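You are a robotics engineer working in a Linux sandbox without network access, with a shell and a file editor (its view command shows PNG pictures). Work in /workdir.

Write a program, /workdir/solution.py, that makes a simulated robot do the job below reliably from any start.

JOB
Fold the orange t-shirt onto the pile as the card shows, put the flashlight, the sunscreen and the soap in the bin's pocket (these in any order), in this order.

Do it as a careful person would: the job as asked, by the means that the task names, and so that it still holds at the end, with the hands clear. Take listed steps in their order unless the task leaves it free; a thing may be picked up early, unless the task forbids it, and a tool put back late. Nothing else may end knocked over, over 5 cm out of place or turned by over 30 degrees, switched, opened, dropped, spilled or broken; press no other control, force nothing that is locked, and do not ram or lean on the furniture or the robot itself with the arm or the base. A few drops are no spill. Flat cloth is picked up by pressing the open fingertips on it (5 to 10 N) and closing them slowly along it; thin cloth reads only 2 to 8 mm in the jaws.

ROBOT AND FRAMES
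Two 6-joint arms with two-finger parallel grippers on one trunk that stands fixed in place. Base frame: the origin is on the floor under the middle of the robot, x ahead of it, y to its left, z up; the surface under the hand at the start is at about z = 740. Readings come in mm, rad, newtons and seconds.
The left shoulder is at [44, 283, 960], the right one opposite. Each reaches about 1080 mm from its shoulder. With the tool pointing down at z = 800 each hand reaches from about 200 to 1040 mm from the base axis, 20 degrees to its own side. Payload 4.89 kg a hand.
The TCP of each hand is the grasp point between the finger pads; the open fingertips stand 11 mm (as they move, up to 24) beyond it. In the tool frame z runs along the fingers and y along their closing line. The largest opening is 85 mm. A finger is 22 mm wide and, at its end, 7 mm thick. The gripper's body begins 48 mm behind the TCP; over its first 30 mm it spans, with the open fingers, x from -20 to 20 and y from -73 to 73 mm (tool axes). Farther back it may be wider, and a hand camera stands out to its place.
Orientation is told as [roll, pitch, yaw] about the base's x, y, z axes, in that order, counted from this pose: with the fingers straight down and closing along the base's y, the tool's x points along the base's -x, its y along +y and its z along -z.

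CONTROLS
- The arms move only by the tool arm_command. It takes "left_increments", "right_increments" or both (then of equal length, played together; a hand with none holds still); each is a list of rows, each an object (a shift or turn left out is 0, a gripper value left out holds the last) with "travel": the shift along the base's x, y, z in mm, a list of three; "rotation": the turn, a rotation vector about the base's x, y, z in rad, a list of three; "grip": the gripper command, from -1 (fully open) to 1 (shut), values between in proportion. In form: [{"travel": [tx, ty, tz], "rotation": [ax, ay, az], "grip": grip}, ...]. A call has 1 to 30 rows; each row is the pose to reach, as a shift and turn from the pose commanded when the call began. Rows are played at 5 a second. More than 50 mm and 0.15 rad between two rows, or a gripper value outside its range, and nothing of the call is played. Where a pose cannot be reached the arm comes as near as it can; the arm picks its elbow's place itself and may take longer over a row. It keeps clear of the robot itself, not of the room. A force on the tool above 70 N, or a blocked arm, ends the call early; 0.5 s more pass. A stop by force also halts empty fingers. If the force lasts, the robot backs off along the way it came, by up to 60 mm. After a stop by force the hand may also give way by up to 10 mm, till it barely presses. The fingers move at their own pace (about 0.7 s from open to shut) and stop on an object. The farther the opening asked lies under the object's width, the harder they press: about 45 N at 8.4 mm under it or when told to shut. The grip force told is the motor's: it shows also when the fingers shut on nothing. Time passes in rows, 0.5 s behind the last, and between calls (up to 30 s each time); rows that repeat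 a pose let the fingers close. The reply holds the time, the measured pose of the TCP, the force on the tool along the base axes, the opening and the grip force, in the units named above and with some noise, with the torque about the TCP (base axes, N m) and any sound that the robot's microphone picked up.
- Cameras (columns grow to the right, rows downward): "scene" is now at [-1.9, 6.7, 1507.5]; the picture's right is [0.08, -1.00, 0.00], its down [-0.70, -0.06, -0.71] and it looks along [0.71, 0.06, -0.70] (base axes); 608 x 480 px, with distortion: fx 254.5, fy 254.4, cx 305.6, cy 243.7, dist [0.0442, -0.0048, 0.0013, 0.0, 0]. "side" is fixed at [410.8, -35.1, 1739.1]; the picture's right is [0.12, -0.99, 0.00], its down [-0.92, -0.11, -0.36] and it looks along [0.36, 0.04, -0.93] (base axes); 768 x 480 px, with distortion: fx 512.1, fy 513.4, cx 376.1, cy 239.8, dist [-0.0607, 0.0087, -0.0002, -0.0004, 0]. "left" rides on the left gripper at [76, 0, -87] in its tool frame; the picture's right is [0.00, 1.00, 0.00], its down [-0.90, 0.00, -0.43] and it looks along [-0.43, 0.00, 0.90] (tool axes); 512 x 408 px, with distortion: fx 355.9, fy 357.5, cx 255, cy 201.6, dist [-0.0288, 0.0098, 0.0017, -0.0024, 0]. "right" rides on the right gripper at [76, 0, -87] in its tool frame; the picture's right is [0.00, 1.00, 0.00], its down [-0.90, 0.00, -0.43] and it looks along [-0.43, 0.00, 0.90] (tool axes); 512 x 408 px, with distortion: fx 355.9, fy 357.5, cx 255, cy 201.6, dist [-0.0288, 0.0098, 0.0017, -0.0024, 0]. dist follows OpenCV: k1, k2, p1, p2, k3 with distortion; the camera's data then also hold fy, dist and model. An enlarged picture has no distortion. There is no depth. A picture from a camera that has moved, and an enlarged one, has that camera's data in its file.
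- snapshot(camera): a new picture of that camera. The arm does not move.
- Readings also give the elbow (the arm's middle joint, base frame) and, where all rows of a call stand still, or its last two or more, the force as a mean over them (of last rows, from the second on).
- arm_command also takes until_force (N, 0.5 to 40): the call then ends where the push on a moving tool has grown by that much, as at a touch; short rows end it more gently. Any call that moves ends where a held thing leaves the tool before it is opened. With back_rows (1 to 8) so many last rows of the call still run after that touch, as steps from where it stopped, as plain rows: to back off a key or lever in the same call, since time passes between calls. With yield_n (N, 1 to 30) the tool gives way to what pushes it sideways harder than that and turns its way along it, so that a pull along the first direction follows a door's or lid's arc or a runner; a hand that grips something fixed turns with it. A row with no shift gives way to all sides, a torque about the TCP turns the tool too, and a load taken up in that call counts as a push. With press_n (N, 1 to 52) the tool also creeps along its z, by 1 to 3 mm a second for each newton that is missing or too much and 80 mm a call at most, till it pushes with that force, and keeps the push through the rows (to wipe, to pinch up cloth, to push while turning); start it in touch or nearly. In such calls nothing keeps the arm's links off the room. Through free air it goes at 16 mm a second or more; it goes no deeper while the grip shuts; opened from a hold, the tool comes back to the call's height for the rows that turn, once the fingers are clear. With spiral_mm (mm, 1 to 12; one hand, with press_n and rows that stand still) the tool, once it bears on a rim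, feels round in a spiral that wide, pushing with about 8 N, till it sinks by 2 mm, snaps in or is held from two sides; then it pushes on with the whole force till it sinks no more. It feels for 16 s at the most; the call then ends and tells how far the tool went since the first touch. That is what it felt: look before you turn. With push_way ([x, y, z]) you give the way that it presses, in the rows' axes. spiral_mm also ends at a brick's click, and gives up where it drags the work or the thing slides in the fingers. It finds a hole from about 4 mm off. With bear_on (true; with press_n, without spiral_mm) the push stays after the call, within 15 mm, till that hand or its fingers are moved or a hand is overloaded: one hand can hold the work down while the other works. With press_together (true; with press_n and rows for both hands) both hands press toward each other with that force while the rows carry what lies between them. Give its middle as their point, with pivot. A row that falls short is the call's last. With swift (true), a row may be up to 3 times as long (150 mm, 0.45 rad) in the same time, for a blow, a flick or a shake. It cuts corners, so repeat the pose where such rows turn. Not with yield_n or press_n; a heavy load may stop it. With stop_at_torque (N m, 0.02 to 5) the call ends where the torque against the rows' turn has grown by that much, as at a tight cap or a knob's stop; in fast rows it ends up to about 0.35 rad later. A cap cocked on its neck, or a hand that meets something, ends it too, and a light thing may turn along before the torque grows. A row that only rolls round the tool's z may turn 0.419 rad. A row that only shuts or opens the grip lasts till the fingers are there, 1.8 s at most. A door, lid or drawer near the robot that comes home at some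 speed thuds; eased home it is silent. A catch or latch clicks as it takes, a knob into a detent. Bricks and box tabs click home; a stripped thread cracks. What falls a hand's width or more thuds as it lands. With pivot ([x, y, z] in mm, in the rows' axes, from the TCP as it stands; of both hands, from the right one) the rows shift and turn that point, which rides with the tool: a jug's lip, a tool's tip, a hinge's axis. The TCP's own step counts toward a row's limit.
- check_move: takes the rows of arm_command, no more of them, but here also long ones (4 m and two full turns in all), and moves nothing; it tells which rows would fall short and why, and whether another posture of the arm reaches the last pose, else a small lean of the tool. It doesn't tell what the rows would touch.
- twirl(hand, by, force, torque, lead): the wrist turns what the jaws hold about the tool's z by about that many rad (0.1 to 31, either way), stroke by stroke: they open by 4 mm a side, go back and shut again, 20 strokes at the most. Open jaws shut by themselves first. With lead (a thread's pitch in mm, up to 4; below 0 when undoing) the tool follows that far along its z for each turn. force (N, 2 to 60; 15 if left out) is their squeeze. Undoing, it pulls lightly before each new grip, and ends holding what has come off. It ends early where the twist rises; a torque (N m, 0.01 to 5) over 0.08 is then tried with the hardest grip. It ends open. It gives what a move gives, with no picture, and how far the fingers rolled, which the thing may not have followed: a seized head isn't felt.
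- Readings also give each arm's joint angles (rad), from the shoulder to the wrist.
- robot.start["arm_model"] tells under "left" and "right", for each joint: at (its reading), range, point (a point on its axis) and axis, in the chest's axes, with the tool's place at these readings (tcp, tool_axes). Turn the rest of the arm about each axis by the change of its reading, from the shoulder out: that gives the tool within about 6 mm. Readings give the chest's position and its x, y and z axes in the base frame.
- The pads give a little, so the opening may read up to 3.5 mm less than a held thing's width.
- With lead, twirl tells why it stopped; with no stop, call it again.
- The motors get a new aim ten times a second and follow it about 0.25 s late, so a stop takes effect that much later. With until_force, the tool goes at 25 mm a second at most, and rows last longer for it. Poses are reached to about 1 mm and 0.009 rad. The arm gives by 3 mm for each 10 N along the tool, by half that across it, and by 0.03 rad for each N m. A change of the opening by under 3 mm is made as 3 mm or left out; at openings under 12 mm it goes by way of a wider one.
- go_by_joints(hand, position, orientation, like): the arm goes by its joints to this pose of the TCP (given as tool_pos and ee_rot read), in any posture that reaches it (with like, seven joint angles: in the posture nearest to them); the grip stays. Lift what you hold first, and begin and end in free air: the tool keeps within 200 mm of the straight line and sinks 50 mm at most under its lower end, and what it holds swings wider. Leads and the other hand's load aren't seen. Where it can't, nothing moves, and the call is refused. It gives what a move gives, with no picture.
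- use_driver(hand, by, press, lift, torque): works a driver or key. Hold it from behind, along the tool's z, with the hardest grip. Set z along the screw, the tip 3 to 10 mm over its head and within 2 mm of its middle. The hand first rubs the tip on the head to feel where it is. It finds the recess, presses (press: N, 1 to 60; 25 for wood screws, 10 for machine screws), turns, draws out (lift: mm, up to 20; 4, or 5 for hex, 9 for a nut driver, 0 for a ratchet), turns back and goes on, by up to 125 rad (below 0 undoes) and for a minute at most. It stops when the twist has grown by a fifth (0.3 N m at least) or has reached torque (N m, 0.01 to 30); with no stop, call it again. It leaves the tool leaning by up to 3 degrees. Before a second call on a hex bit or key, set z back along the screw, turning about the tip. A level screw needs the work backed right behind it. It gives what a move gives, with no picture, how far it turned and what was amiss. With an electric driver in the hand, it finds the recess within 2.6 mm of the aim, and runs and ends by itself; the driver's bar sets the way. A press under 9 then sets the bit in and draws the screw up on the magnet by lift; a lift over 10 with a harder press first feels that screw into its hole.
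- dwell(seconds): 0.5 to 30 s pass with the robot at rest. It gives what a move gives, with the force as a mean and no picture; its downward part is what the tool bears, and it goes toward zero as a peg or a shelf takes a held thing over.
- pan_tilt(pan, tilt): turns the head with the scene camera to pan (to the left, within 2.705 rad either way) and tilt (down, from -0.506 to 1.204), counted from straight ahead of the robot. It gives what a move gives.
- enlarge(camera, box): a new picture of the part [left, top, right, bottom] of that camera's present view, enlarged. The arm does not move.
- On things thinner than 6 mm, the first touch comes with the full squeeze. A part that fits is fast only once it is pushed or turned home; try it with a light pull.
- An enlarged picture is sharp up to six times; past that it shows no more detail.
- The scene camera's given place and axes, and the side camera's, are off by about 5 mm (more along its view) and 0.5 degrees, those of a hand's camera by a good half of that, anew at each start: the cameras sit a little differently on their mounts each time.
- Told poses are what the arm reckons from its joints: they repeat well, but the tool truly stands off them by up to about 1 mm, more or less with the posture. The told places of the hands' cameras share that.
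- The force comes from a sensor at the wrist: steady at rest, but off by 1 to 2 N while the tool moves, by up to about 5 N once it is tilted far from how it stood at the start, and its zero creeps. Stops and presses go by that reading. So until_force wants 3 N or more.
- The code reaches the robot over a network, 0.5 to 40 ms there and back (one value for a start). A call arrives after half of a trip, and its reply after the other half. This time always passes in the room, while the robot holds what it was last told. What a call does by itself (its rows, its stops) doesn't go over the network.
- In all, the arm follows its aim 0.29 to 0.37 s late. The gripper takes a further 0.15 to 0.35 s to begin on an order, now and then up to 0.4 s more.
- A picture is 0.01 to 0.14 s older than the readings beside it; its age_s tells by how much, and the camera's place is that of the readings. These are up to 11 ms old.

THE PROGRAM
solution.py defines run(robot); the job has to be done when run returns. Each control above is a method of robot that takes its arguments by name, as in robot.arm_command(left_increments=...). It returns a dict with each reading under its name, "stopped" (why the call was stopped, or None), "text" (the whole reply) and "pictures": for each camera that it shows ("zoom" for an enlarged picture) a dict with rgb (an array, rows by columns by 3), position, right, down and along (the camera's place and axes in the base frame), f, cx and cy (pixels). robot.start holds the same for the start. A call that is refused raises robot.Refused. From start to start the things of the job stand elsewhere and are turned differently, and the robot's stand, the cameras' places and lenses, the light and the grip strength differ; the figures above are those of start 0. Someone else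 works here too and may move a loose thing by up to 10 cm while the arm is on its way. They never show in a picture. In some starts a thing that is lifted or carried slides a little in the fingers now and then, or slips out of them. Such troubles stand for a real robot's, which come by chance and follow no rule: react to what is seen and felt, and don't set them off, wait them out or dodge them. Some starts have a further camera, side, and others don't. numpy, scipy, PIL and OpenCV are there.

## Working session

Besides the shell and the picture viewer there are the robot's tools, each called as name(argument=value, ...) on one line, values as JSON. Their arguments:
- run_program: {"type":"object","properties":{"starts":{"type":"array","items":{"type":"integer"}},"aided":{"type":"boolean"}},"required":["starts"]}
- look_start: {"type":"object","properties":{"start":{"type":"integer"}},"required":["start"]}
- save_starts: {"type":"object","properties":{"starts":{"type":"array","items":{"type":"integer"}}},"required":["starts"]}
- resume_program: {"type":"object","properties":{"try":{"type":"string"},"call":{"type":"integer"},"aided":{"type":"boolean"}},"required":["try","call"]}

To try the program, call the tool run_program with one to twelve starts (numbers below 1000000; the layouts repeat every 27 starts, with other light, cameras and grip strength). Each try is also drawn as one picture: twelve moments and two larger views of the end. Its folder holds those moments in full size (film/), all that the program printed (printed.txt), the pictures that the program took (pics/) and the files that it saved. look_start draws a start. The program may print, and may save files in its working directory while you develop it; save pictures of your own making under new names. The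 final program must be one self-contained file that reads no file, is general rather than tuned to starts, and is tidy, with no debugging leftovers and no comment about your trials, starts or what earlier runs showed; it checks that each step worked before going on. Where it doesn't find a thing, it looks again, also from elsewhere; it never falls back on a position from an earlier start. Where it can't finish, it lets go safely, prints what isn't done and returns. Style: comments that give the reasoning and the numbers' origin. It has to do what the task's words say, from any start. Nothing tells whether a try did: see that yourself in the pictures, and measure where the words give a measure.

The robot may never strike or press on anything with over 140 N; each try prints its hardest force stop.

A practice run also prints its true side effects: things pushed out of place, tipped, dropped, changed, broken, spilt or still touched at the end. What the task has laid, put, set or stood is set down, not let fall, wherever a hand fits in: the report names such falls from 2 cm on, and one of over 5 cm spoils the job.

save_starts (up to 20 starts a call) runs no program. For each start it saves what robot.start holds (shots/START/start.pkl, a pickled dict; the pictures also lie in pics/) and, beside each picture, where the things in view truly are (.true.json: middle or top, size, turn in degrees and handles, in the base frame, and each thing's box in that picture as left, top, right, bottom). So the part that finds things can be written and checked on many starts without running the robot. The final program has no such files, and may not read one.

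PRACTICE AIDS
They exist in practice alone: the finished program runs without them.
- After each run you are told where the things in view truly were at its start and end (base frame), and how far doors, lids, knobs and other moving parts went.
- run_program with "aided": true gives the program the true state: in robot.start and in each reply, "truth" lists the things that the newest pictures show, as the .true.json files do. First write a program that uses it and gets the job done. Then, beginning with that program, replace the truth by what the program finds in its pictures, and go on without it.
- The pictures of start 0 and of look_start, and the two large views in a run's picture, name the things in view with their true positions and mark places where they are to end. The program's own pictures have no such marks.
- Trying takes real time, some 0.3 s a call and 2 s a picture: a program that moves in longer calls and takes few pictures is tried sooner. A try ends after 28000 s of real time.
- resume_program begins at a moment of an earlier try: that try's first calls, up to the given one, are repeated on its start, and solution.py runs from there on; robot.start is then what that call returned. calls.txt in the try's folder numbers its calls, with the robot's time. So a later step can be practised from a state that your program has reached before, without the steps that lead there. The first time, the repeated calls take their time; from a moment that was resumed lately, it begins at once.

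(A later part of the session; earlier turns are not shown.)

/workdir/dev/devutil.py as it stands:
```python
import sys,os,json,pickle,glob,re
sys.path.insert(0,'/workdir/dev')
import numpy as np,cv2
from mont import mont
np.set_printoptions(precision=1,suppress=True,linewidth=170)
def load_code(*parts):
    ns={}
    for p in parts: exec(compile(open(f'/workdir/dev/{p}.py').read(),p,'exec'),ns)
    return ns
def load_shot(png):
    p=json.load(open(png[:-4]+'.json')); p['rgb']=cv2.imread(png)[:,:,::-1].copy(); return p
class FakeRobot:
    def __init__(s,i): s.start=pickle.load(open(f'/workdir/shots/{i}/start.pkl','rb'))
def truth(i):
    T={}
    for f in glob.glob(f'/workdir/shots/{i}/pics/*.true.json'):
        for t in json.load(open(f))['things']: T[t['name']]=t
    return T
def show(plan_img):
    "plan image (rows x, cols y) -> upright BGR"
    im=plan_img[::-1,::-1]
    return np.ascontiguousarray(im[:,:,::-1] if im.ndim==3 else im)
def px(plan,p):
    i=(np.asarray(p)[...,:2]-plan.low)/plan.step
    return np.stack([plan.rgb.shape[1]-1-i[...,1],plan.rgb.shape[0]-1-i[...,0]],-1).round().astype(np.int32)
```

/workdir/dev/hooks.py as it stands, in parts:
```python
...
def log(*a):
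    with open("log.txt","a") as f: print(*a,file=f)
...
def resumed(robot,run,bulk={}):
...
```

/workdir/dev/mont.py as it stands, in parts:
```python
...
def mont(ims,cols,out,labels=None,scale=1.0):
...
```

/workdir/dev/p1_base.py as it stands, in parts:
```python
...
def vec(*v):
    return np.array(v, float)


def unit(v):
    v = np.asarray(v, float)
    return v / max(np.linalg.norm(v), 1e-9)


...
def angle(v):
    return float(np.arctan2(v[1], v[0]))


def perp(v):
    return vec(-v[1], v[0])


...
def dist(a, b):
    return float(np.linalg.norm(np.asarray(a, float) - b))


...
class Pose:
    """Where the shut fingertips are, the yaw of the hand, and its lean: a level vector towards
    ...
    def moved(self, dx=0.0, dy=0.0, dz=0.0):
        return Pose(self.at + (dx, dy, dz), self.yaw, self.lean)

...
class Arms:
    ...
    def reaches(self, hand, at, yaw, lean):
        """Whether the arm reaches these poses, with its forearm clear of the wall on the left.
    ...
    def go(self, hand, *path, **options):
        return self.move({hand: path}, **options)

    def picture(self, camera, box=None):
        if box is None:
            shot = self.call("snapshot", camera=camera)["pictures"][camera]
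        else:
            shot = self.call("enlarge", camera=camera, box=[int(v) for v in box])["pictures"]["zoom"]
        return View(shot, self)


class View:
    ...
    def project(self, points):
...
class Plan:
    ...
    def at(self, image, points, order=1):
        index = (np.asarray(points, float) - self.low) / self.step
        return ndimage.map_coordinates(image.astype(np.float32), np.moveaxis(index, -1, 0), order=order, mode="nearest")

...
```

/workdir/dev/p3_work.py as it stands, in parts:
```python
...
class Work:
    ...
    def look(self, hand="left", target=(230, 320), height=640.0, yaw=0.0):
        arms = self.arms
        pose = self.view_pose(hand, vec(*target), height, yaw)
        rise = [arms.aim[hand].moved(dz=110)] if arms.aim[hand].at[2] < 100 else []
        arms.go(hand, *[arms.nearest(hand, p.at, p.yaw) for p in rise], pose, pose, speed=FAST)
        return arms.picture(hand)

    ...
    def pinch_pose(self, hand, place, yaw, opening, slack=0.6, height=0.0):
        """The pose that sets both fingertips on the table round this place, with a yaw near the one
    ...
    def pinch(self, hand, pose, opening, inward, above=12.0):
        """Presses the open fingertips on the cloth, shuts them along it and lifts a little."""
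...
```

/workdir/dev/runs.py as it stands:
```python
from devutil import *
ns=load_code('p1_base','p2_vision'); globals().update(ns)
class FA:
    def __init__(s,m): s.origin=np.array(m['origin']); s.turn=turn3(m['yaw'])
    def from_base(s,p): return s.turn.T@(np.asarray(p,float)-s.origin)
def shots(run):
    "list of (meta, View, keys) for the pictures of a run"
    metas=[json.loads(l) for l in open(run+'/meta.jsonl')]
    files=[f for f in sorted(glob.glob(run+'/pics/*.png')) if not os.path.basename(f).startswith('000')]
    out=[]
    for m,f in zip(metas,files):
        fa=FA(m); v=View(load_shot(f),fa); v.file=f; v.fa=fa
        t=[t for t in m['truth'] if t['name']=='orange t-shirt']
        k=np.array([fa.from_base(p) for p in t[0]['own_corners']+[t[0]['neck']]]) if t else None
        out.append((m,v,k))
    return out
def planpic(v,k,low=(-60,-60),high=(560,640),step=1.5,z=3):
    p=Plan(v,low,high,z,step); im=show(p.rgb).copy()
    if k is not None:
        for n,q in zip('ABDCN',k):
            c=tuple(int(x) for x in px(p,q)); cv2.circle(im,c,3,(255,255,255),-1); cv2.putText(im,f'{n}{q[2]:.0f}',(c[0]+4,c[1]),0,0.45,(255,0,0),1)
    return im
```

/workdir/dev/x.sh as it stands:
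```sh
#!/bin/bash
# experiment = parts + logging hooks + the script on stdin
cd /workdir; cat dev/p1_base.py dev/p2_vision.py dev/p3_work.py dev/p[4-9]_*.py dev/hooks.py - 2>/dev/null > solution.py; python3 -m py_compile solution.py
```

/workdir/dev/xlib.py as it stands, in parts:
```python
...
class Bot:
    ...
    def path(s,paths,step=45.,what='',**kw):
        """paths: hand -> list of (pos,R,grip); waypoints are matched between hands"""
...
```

View /workdir/view/a.png

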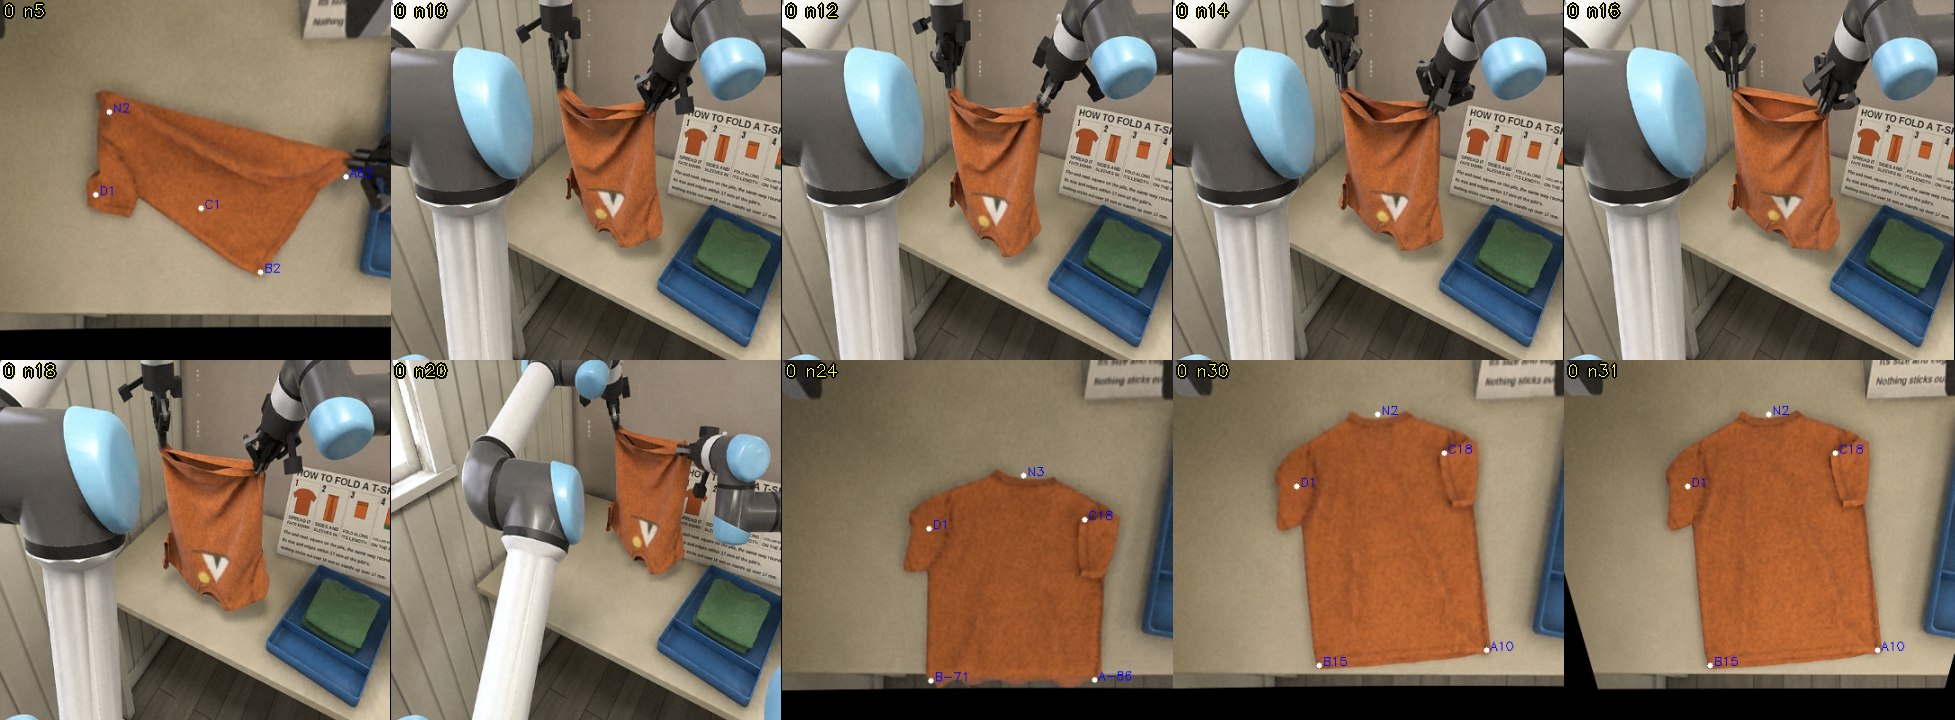

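```bash
cd /workdir/dev; tail -3 ../runs/009_start0/calls.txt; python3 - <<'E'
from runs import *
m,v,k=shots('/workdir/runs/009_start0')[-1]
A,B,N=k[0,:2],k[1,:2],k[4,:2]; o=(A+B)/2; ax=unit(N-o); print(dist(A,B),dist(N,o),ax,unit(B-A))
u,w=np.meshgrid(np.arange(260,-260,-0.6),np.arange(470,-30,-0.6))
P=o+w[...,None]*ax+u[...,None]*perp(ax)
uv=v.project(np.dstack([P,np.full_like(u,3)])).astype(np.float32)
im=cv2.remap(v.rgb,uv[...,0],uv[...,1],cv2.INTER_CUBIC)[:,:,::-1].copy()
for t in range(-250,251,50):
    c=int((260-t)/.6); cv2.line(im,(c,0),(c,12),(255,255,255),1); cv2.putText(im,str(t),(c-10,26),0,.4,(0,0,0),1)
    for s in range(0,451,50): cv2.circle(im,(c,int((470-s)/.6)),1,(255,255,255),-1)
for s in range(0,451,50): cv2.putText(im,str(s),(0,int((470-s)/.6)),0,.4,(0,0,0),1)
m,v,k=shots('/workdir/runs/008_start1')[-1]
A,B,N=k[0,:2],k[1,:2],k[4,:2]; ax=-perp(unit(B-A)); o=B-150*perp(ax)
P=o+w[...,None]*ax+u[...,None]*perp(ax)
uv=v.project(np.dstack([P,np.full_like(u,3)])).astype(np.float32)
im2=cv2.remap(v.rgb,uv[...,0],uv[...,1],cv2.INTER_CUBIC)[:,:,::-1].copy()
for t in range(-250,251,50):
    for s in range(0,451,50): cv2.circle(im2,(int((260-t)/.6),int((470-s)/.6)),1,(255,255,255),-1)
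mont([im,im2],2,'/workdir/view/a.png')
E
```

```text
44 78.5 s arm_command
45 78.5 s snapshot
46 78.5 s enlarge
298.31694554617576 434.49539698367346 [1.  0.1] [-0.1  1. ]
```

View /workdir/view/a.png

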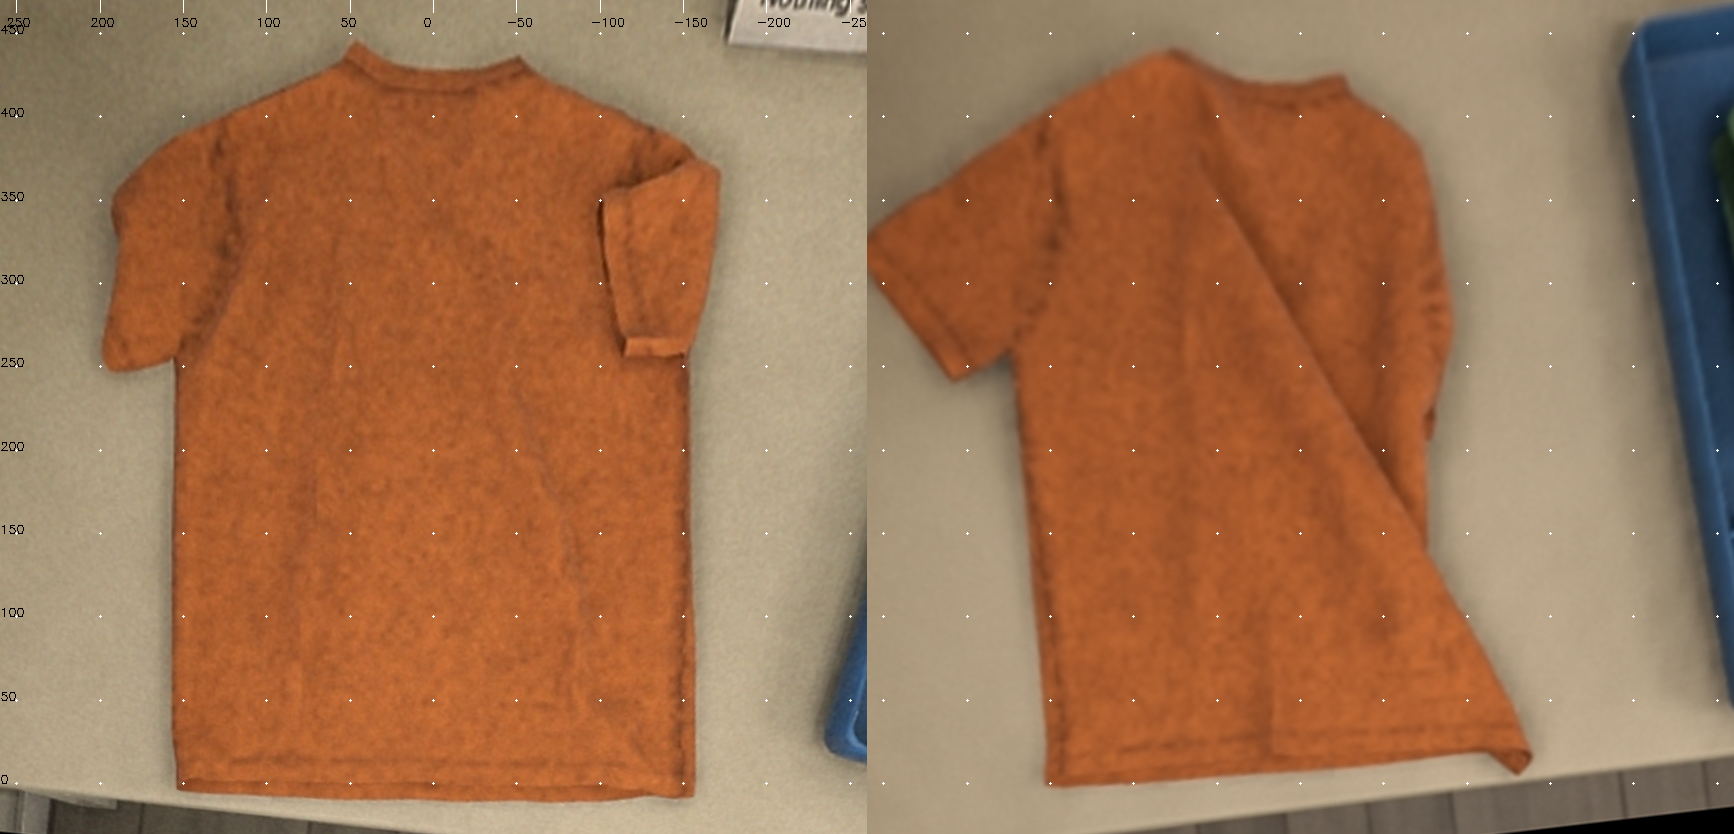

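```bash
cd /workdir; cat > dev/e5.py <<'E'

def fold(w,p,q,close,opening,end_z=12,tilt=0.5,high=0.75,speed=150):
    A=w.arms; d=unit(q-p); L=dist(p,q)
    pose=w.pinch_pose('left',p,angle(close)+np.pi/2,opening,slack=0.3)
    w.pinch('left',pose,opening,d)
    a=A.aim['left']; path=[]
    for t in np.linspace(0,np.pi,9)[1:]:
        s=(1-np.cos(t))/2
        path.append(Pose((*(a.at[:2]+s*(q-p)),a.at[2]*(1-s)+end_z*s+high*L/2*np.sin(t)),a.yaw,a.lean*(1-s)-d*tilt*s))
    log('reach',[bool(A.reaches('left',x.at,x.yaw,x.lean)) for x in path])
    A.go('left',*path,speed=speed)
    e=A.aim['left']; A.go('left',(e,28.),(e.moved(*(d*10),25),28.),(e.moved(*(d*10),60),40.))
def see(w,t=(240,250)):
    w.look(target=t,height=560); return w.arms.picture('left',(70,0,442,296))
def main(robot):
    w=resumed(robot,'009_start0'); A=w.arms
    o=vec(30.5,224.5); ax=unit(vec(462,270)-o); n=perp(ax)
    P=lambda u,v:o+v*ax+u*n
    fold(w,P(176,320),P(2*92-176+4,320),ax,30.)
    see(w)
    fold(w,P(139,18),P(2*84-139+4,18),ax,30.)
    see(w)
    fold(w,P(-155,320),P(-(2*92-155+4),320),n,30.,end_z=16)
    fold(w,P(-140,18),P(-(2*84-140+4),18),n,30.,end_z=16)
    see(w)
    fold(w,P(0,14),P(0,2*214-14-6),n,60.,end_z=22,speed=200)
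    see(w)
E
dev/x.sh < dev/e5.py
```

```text
(no output)
```

resume_program(try="009_start0", call=46, aided=true)

```text
start 0: the program ran to its end; ended at 97 s after 11 calls; force stops 0; side effects: none; picture: runs/010_start0/film.png
truly, at the start (base frame, mm): orange t-shirt middle [921.0, 360.0, 766.0], its own corners (two of the hem, then the upper outer ends) [[939.0, 356.0, 741.0], [899.0, 409.0, 741.0], [873.0, 443.0, 745.0], [995.0, 295.0, 741.0]], the middle of its top edge [908.0, 475.0, 741.0], 24% lying open; flashlight middle [763.0, -334.0, 755.0], turned -36.0 degrees; bin's pocket top [674.0, 46.0, 744.0], turned 170.0 degrees; sunscreen middle [883.0, -295.0, 787.0], turned -111.0 degrees; soap middle [758.0, -204.0, 754.0], turned -84.0 degrees
truly, at the end (base frame, mm): orange t-shirt middle [832.0, 414.0, 748.0], its own corners (two of the hem, then the upper outer ends) [[607.0, 272.0, 749.0], [635.0, 574.0, 752.0], [914.0, 449.0, 752.0], [959.0, 341.0, 758.0]], the middle of its top edge [1026.0, 459.0, 742.0], 69% lying open; flashlight middle [763.0, -334.0, 755.0], turned -36.0 degrees; bin's pocket top [674.0, 46.0, 744.0], turned 170.0 degrees; sunscreen middle [883.0, -295.0, 787.0], turned -111.0 degrees; soap middle [758.0, -204.0, 754.0], turned -84.0 degrees
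```

```bash
cd /workdir; cat runs/010_start0/log.txt | tail -40; ls runs/010_start0 runs/010_start0/pics; cat runs/010_start0/calls.txt | tail -15
```

```text
frame [565.6 188.6 740. ] bin [ 248.9 -165.4] -0.17549019845326191 resumed 009_start0 [0.0010974648125439135, 0.007013415357701058]
[1] arm_ pinch<fold<main real=431 t=80.6 L[330. 433.  12.] y1.7 l0.01 F[ 0.6 -0.4  0.6] w29.6
[2] arm_ pinch<fold<main real=454 t=81.9 L[331. 433.   5.] y1.7 l0.01 F[-0.  -0.1  2.3] w29.6 STOP touch
[3] arm_ pinch<fold<main real=488 t=83.8 L[331. 433.   5.] y1.7 l0.01 F[-0.3 -0.1  4. ] w4.0
pinched left [331.  432.8   3.6] 4.0 [-0.3 -0.1  4. ]
reach [True, True, True, True, True, True, True, True]
[4] arm_ fold<main real=538 t=86.9 L[348. 269.  14.] y1.7 l0.51 F[-1.8  1.   6.5] w4.0
[5] arm_ fold<main real=583 t=90.0 L[348. 260.  71.] y1.7 l0.51 F[-0.4 -0.8  0.2] w39.7
[6] arm_ look<see<main real=587 t=92.2 L[100. 250. 455.] y0.0 l0.08 F[ 0.3  0.1 -0.3] w39.7
[7] snap picture<look<see real=589 t=92.2
   TRUTH [[42.0, 83.0, 9.0], [71.0, 385.0, 12.0], [349.0, 259.0, 12.0], [394.0, 151.0, 18.0], [461.0, 269.0, 2.0]] 0.69 41.0
[8] enla picture<see<main real=590 t=92.2
   TRUTH [[42.0, 83.0, 9.0], [71.0, 385.0, 12.0], [349.0, 259.0, 12.0], [394.0, 151.0, 18.0], [461.0, 269.0, 2.0]] 0.69 41.0
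[9] arm_ pinch<fold<main real=593 t=94.4 L[ 33. 364.  11.] y1.7 l0.00 F[ 0.2 -0.1  0.5] w29.6
[10] arm_ pinch<fold<main real=599 t=95.8 L[ 33. 365.   0.] y1.7 l0.00 F[ 0.5 -0.4  1.4] w29.6 STOP touch
[11] arm_ pinch<fold<main real=605 t=97.3 L[ 33. 365.   0.] y1.7 l0.00 F[-1.  -0.5  4. ] w0.0
pinched left [ 33.4 364.7  -1.3] 0.0 [-1.  -0.5  4. ]
Traceback (most recent call last):
  File "solution.py", line 652, in run
    try: main(robot)
         ~~~~^^^^^^^
  File "solution.py", line 688, in main
    fold(w,P(139,18),P(2*84-139+4,18),ax,30.)
    ~~~~^^^^^^^^^^^^^^^^^^^^^^^^^^^^^^^^^^^^^
  File "solution.py", line 672, in fold
    w.pinch('left',pose,opening,d)
    ~~~~~~~^^^^^^^^^^^^^^^^^^^^^^^
  File "solution.py", line 569, in pinch
    raise Trouble("the fingers shut on nothing")
<run_path>.Trouble: the fingers shut on nothing

runs/010_start0:
calls.txt
film
film.png
log.txt
meta.jsonl
pics
printed.txt
solution.py

runs/010_start0/pics:
060_zoom.json
060_zoom.png
069_left.json
069_left.png
070_zoom.json
070_zoom.png
43 76.3 s arm_command
44 78.5 s arm_command
45 78.5 s snapshot
46 78.5 s enlarge
47 80.6 s arm_command
48 81.9 s arm_command
49 83.8 s arm_command
50 86.9 s arm_command
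51 90.0 s arm_command
52 92.2 s arm_command
53 92.3 s snapshot
54 92.3 s enlarge
55 94.4 s arm_command
56 95.8 s arm_command
57 97.3 s arm_command
```

```bash
cd /workdir/dev; cat p1_base.py
```

```text
import numpy as np
import cv2
from scipy import ndimage, optimize
from scipy.spatial.transform import Rotation

HANDS = ("left", "right")
OTHER = {"left": "right", "right": "left"}
SIDE = {"left": 1.0, "right": -1.0}


class Trouble(Exception):
    """A step did not work out; the caller may try it anew."""


def vec(*v):
    return np.array(v, float)


def unit(v):
    v = np.asarray(v, float)
    return v / max(np.linalg.norm(v), 1e-9)


def heading(a):
    return vec(np.cos(a), np.sin(a))


def angle(v):
    return float(np.arctan2(v[1], v[0]))


def perp(v):
    return vec(-v[1], v[0])


def wrap(a, period=2 * np.pi):
    return (a + period / 2) % period - period / 2


def dist(a, b):
    return float(np.linalg.norm(np.asarray(a, float) - b))


def turn2(a):
    return np.array([[np.cos(a), -np.sin(a)], [np.sin(a), np.cos(a)]])


def turn3(a):
    return Rotation.from_rotvec([0, 0, a]).as_matrix()


# ----------------------------------------------------------------------------------------------
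# Arms. All places are in the table's frame: x from its front edge inward, y to the left, z up
# from its top.
# ----------------------------------------------------------------------------------------------

TOOL_DOWN = np.diag([-1.0, 1.0, -1.0])
TIP = 24.0                        # the shut fingertips stand this far beyond the TCP
CAMERA = vec(76, 0, -87)          # the hand camera, in the tool's frame


def tip_length(opening):
    """The fingertips swing on 57 mm links: 24 mm beyond the TCP when shut, 11 mm when open."""
    return TIP - 57.0 + np.sqrt(57.0 ** 2 - (opening / 2 - 6.0) ** 2)


class Pose:
    """Where the shut fingertips are, the yaw of the hand, and its lean: a level vector towards
    where the fingers point, as long as their angle from the vertical. At yaw 0 the jaws close
    along y and the camera is on the -x side."""

    def __init__(self, at, yaw=0.0, lean=(0.0, 0.0)):
        self.at, self.yaw, self.lean = np.array(at, float), float(yaw), np.array(lean, float)

    @property
    def axes(self):
        return Rotation.from_rotvec([self.lean[1], -self.lean[0], 0]).as_matrix() @ turn3(self.yaw) @ TOOL_DOWN

    @property
    def tcp(self):
        return self.at - TIP * self.axes[:, 2]

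    def moved(self, dx=0.0, dy=0.0, dz=0.0):
        return Pose(self.at + (dx, dy, dz), self.yaw, self.lean)

    def to(self, xy=None, z=None):
        return Pose([*(self.at[:2] if xy is None else xy[:2]), self.at[2] if z is None else z], self.yaw, self.lean)

    def towards(self, other, s):
        return Pose(self.at + s * (other.at - self.at), self.yaw + s * (other.yaw - self.yaw),
                    self.lean + s * (other.lean - self.lean))

    @staticmethod
    def of(tcp, axes, near_yaw):
        z = axes[:, 2]
        lean = unit(z[:2]) * np.arccos(np.clip(-z[2], -1, 1))
        upright = Rotation.from_rotvec([-lean[1], lean[0], 0]).as_matrix() @ axes @ TOOL_DOWN
        return Pose(tcp + TIP * z, near_yaw + wrap(angle(upright[:, 0]) - near_yaw), lean)


class Arms:
    """Moves the hands along lists of poses and knows what they can reach."""

    # From robot.start["arm_model"]: upper arm plus forearm 817 mm, the wrist 134 mm to the inner
    # side and 100 mm on, the TCP 242 mm from the wrist, the last joint within 3.05 rad.
    UPPER, FOREARM, OFFSET, WRIST, TOOL, ROLL = 425.0, 392.0, 134.0, 100.0, 242.0, 2.9
    STRETCH = 803.0

    def __init__(self, robot):
        self.robot = robot
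        self.reply = robot.start
        self.origin, self.yaw = vec(0, 0, 740), 0.0
        self.wall = np.inf
        self.aim = {}
        self.set_frame(self.origin, 0.0)

    def set_frame(self, origin, yaw):
        self.origin, self.yaw, self.turn = np.array(origin, float), yaw, turn3(yaw)
        chest = np.array(self.robot.start["chest position"])
        self.foot = {h: self.from_base(chest + self.robot.start["arm_model"][h]["point"][0]) for h in HANDS}
        for hand in HANDS:
            self.aim[hand] = self.measured(hand)

    def from_base(self, p):
        return self.turn.T @ (np.asarray(p, float) - self.origin)

    def to_base(self, p):
        return self.turn @ np.asarray(p, float) + self.origin

    def measured(self, hand):
        axes = self.turn.T @ Rotation.from_euler("xyz", self.reply[hand + "_ee_rot"]).as_matrix() @ TOOL_DOWN
        tcp = self.from_base(self.reply[hand + "_tool_pos"])
        return Pose.of(tcp, axes, self.arm_plane(hand, tcp - self.TOOL * axes[:, 2]))

    def force(self, hand):
        return self.turn.T @ np.array(self.reply[hand + "_force"])

    def opening(self, hand):
        return self.reply[hand + "_grip_width"]

    def arm_plane(self, hand, wrist):
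        """The heading of the upright plane in which the arm bends."""
        x, y = np.moveaxis(wrist[..., :2] - self.foot[hand][:2], -1, 0)
        return np.arctan2(y, x) + SIDE[hand] * np.arcsin(np.minimum(1.0, self.OFFSET / np.hypot(x, y)))

    def reaches(self, hand, at, yaw, lean):
        """Whether the arm reaches these poses, with its forearm clear of the wall on the left.
        The arguments may be arrays of poses."""
        lean = np.asarray(lean, float)
        tilt = np.linalg.norm(lean, axis=-1, keepdims=True)
        along = np.concatenate([lean * np.sinc(tilt / np.pi), -np.cos(tilt)], -1)
        wrist = at - (self.TOOL + TIP) * along
        plane = self.arm_plane(hand, wrist)
        across = np.stack([-np.sin(plane), np.cos(plane), 0 * plane], -1)
        link = np.cross(along, across)
        square = np.linalg.norm(link, axis=-1)      # near 0 the wrist's first and last axes line up
        end = wrist - self.WRIST * link / square[..., None] + SIDE[hand] * self.OFFSET * across
        span = np.linalg.norm(end - self.foot[hand], axis=-1)
        housing = 85.0                              # radius of the wrist's housings, with 20 mm to spare
        return ((span > 230) & (span < self.STRETCH) & (np.abs(yaw - plane) < self.ROLL) & (square > 0.45)
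                & (np.maximum(end[..., 1], wrist[..., 1]) + housing < self.wall))

    def balls(self, hand, pose):
        """The arm as a chain of balls: their middles and radii, with the room that the robot's own
        check leaves between its arms."""
        along, foot = pose.axes[:, 2], self.foot[hand]
        wrist = pose.tcp - self.TOOL * along
        across = vec(*perp(heading(self.arm_plane(hand, wrist))), 0)
        inner = -SIDE[hand] * self.OFFSET * across
        bend = wrist - self.WRIST * unit(np.cross(along, across))
        end = bend - inner
        span = dist(end, foot)
        part = (self.UPPER ** 2 - self.FOREARM ** 2 + span ** 2) / (2 * span)
        elbow = foot + part * unit(end - foot) + np.sqrt(max(self.UPPER ** 2 - part ** 2, 0)) * np.cross(unit(end - foot), across)
        links = ((foot + inner, elbow + inner, 85), (elbow + inner, elbow, 85), (elbow, end, 68), (end, bend, 62),
                 (bend, wrist, 62), (wrist, pose.tcp - 60 * along, 60), (pose.tcp - 60 * along, pose.at, 30),
                 (pose.tcp - 87 * along, pose.tcp + pose.axes @ CAMERA, 40))
        return (np.concatenate([np.linspace(a, b, 9) for a, b, _ in links]), np.repeat([r for _, _, r in links], 9))

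    def room(self, hand, pose, other=None):
        """The gap between this arm and the other one, which stands where it is unless told."""
        (a, ra), (b, rb) = self.balls(hand, pose), self.balls(OTHER[hand], other or self.aim[OTHER[hand]])
        return (np.linalg.norm(a[:, None] - b, axis=-1) - ra[:, None] - rb).min()

    def leaning(self, hand, at, yaw, most=1.2, least=0.0):
        """The pose at this place that leans least, or None if there is none."""
        at = np.asarray(at, float)
        out = angle(at - self.foot[hand]) + vec(0, 0.4, -0.4, 0.8, -0.8, 1.2, -1.2)
        leans = (np.arange(least, most + 0.01, 0.04)[:, None, None] * heading(out).T).reshape(-1, 2)
        good = self.reaches(hand, at, yaw, leans)
        return Pose(at, yaw, leans[np.argmax(good)]) if good.any() else None

    def nearest(self, hand, at, yaw, most=1.2, least=0.0):
        """As leaning, but a place out of reach is drawn in towards the arm."""
        at = np.array(at, float)
        for _ in range(40):
            pose = self.leaning(hand, at, yaw, most, least)
            if pose:
                return pose
            at[:2] += 12 * unit(self.foot[hand][:2] - at[:2])
        raise Trouble("the %s arm cannot reach %s" % (hand, at.round()))

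    def call(self, name, **args):
        reply = getattr(self.robot, name)(**args)
        if "left_tool_pos" in reply:
            self.reply = reply
        return reply

    def play(self, rows, **options):
        """rows: hand -> list of (pose, opening or None), one for each fifth of a second."""
        for first in range(0, len(next(iter(rows.values()))), 30):
            args = {}
            for hand, steps in rows.items():
                start, out = self.aim[hand], []
                for pose, opening in steps[first:first + 30]:
                    row = {"travel": (self.turn @ (pose.tcp - start.tcp)).tolist(),
                           "rotation": (self.turn @ Rotation.from_matrix(pose.axes @ start.axes.T).as_rotvec()).tolist()}
                    if opening is not None:
                        row["grip"] = float(np.clip(1 - opening / 42.5, -1, 1))
                    out.append(row)
                args[hand + "_increments"] = out
            stopped = self.call("arm_command", **args, **options)["stopped"]
            # Rows count from the commanded pose, which is not told: carry it along, and take the
            # reading instead after a stop, a shortfall, or for a hand at rest and free.
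            for hand in HANDS:
                now = self.measured(hand)
                if hand in rows:
                    self.aim[hand] = rows[hand][first:first + 30][-1][0]
                    if stopped or dist(now.at, self.aim[hand].at) > 25:
                        self.aim[hand] = now
                elif np.linalg.norm(self.force(hand)) < 2:
                    self.aim[hand] = now
            if stopped:
                return stopped
        return None

    def move(self, paths, speed=225.0, **options):
        """paths: hand -> waypoints, each a pose or (pose, opening[, speed]); the waypoints of two
        hands are passed together. Speeds are in mm/s. Returns why it was stopped, if it was."""
        last = {h: self.aim[h] for h in paths}
        rows = {h: [] for h in paths}
        swift = False
        for k in range(max(len(p) for p in paths.values())):
            goal, count = {}, 1
            for hand, path in paths.items():
                point = path[min(k, len(path) - 1)]
                pose, opening, pace = (*point, speed)[:3] if isinstance(point, tuple) else (point, None, speed)
                goal[hand] = pose, opening
                spin = np.hypot(pose.yaw - last[hand].yaw, dist(pose.lean, last[hand].lean))
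                # A plain row may go 50 mm and 0.15 rad, a swift one three times that.
                count = max(count, int(np.ceil((dist(pose.at, last[hand].at) + 12 * spin) / (pace / 5))),
                            int(np.ceil(spin / (0.13 if pace <= 225 else min(0.4, pace / 1500)))))
                swift = swift or pace > 225
            for hand, (pose, opening) in goal.items():
                rows[hand] += [(last[hand].towards(pose, (i + 1) / count), opening) for i in range(count)]
                last[hand] = pose
        if swift:
            options["swift"] = True
        return self.play(rows, **options)

    def go(self, hand, *path, **options):
        return self.move({hand: path}, **options)

    def picture(self, camera, box=None):
        if box is None:
            shot = self.call("snapshot", camera=camera)["pictures"][camera]
        else:
            shot = self.call("enlarge", camera=camera, box=[int(v) for v in box])["pictures"]["zoom"]
        return View(shot, self)


class View:
    """A picture and its camera, in the table's frame."""

    def __init__(self, shot, arms):
        self.rgb = np.ascontiguousarray(shot["rgb"])
        self.position = arms.from_base(shot["position"])
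        self.axes = np.array([arms.turn.T @ np.asarray(shot[k], float) for k in ("right", "down", "along")])
        self.lens = np.array([[shot["f"], 0, shot["cx"]], [0, shot.get("fy") or shot["f"], shot["cy"]], [0, 0, 1]])
        self.dist = np.zeros(5) if shot.get("dist") is None else np.asarray(shot["dist"], float)

    def project(self, points):
        x, y, z = np.moveaxis((np.asarray(points, float) - self.position) @ self.axes.T, -1, 0)
        x, y = x / np.maximum(z, 1), y / np.maximum(z, 1)
        k1, k2, p1, p2, k3 = self.dist
        r2 = np.minimum(x * x + y * y, 3.0)
        gain = 1 + r2 * (k1 + r2 * (k2 + r2 * k3))
        x, y = x * gain + 2 * p1 * x * y + p2 * (r2 + 2 * x * x), y * gain + p1 * (r2 + 2 * y * y) + 2 * p2 * x * y
        return np.stack([x, y], -1) * self.lens[[0, 1], [0, 1]] + self.lens[:2, 2]

    def rays(self, pixels):
        flat = cv2.undistortPoints(np.asarray(pixels, float).reshape(-1, 1, 2), self.lens, self.dist)[:, 0]
        return np.column_stack([flat, np.ones(len(flat))]) @ self.axes

    def on_plane(self, pixels, z):
        rays = self.rays(pixels)
        return (self.position + rays * ((z - self.position[2]) / np.minimum(rays[:, 2:], -1e-3)))[:, :2]


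class Plan:
    """A view redrawn as seen from straight above, for things at height z. Rows run along x and
    columns along y."""

    def __init__(self, view, low, high, z=0.0, step=2.0):
        self.low, self.step = np.array(low, float), step
        x, y = np.meshgrid(np.arange(low[0], high[0], step), np.arange(low[1], high[1], step), indexing="ij")
        self.xy = np.stack([x, y], -1)
        self.pixels = view.project(np.stack([x, y, np.full_like(x, z)], -1)).astype(np.float32)
        self.rgb = self.sample(view.rgb)
        self.seen = self.sample(np.full(view.rgb.shape[:2], 255, np.uint8)) == 255

    def sample(self, image):
        return cv2.remap(image, self.pixels[..., 0], self.pixels[..., 1], cv2.INTER_LINEAR)

    def at(self, image, points, order=1):
        index = (np.asarray(points, float) - self.low) / self.step
        return ndimage.map_coordinates(image.astype(np.float32), np.moveaxis(index, -1, 0), order=order, mode="nearest")

    def outline(self, mask):
        """The outline of the mask's largest part, anticlockwise seen from above."""
        found = cv2.findContours(mask.astype(np.uint8), cv2.RETR_EXTERNAL, cv2.CHAIN_APPROX_NONE)[0]
        points = max(found, key=cv2.contourArea)[:, 0, ::-1] * self.step + self.low
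        return points if cv2.contourArea(points.astype(np.float32), True) > 0 else points[::-1]
```

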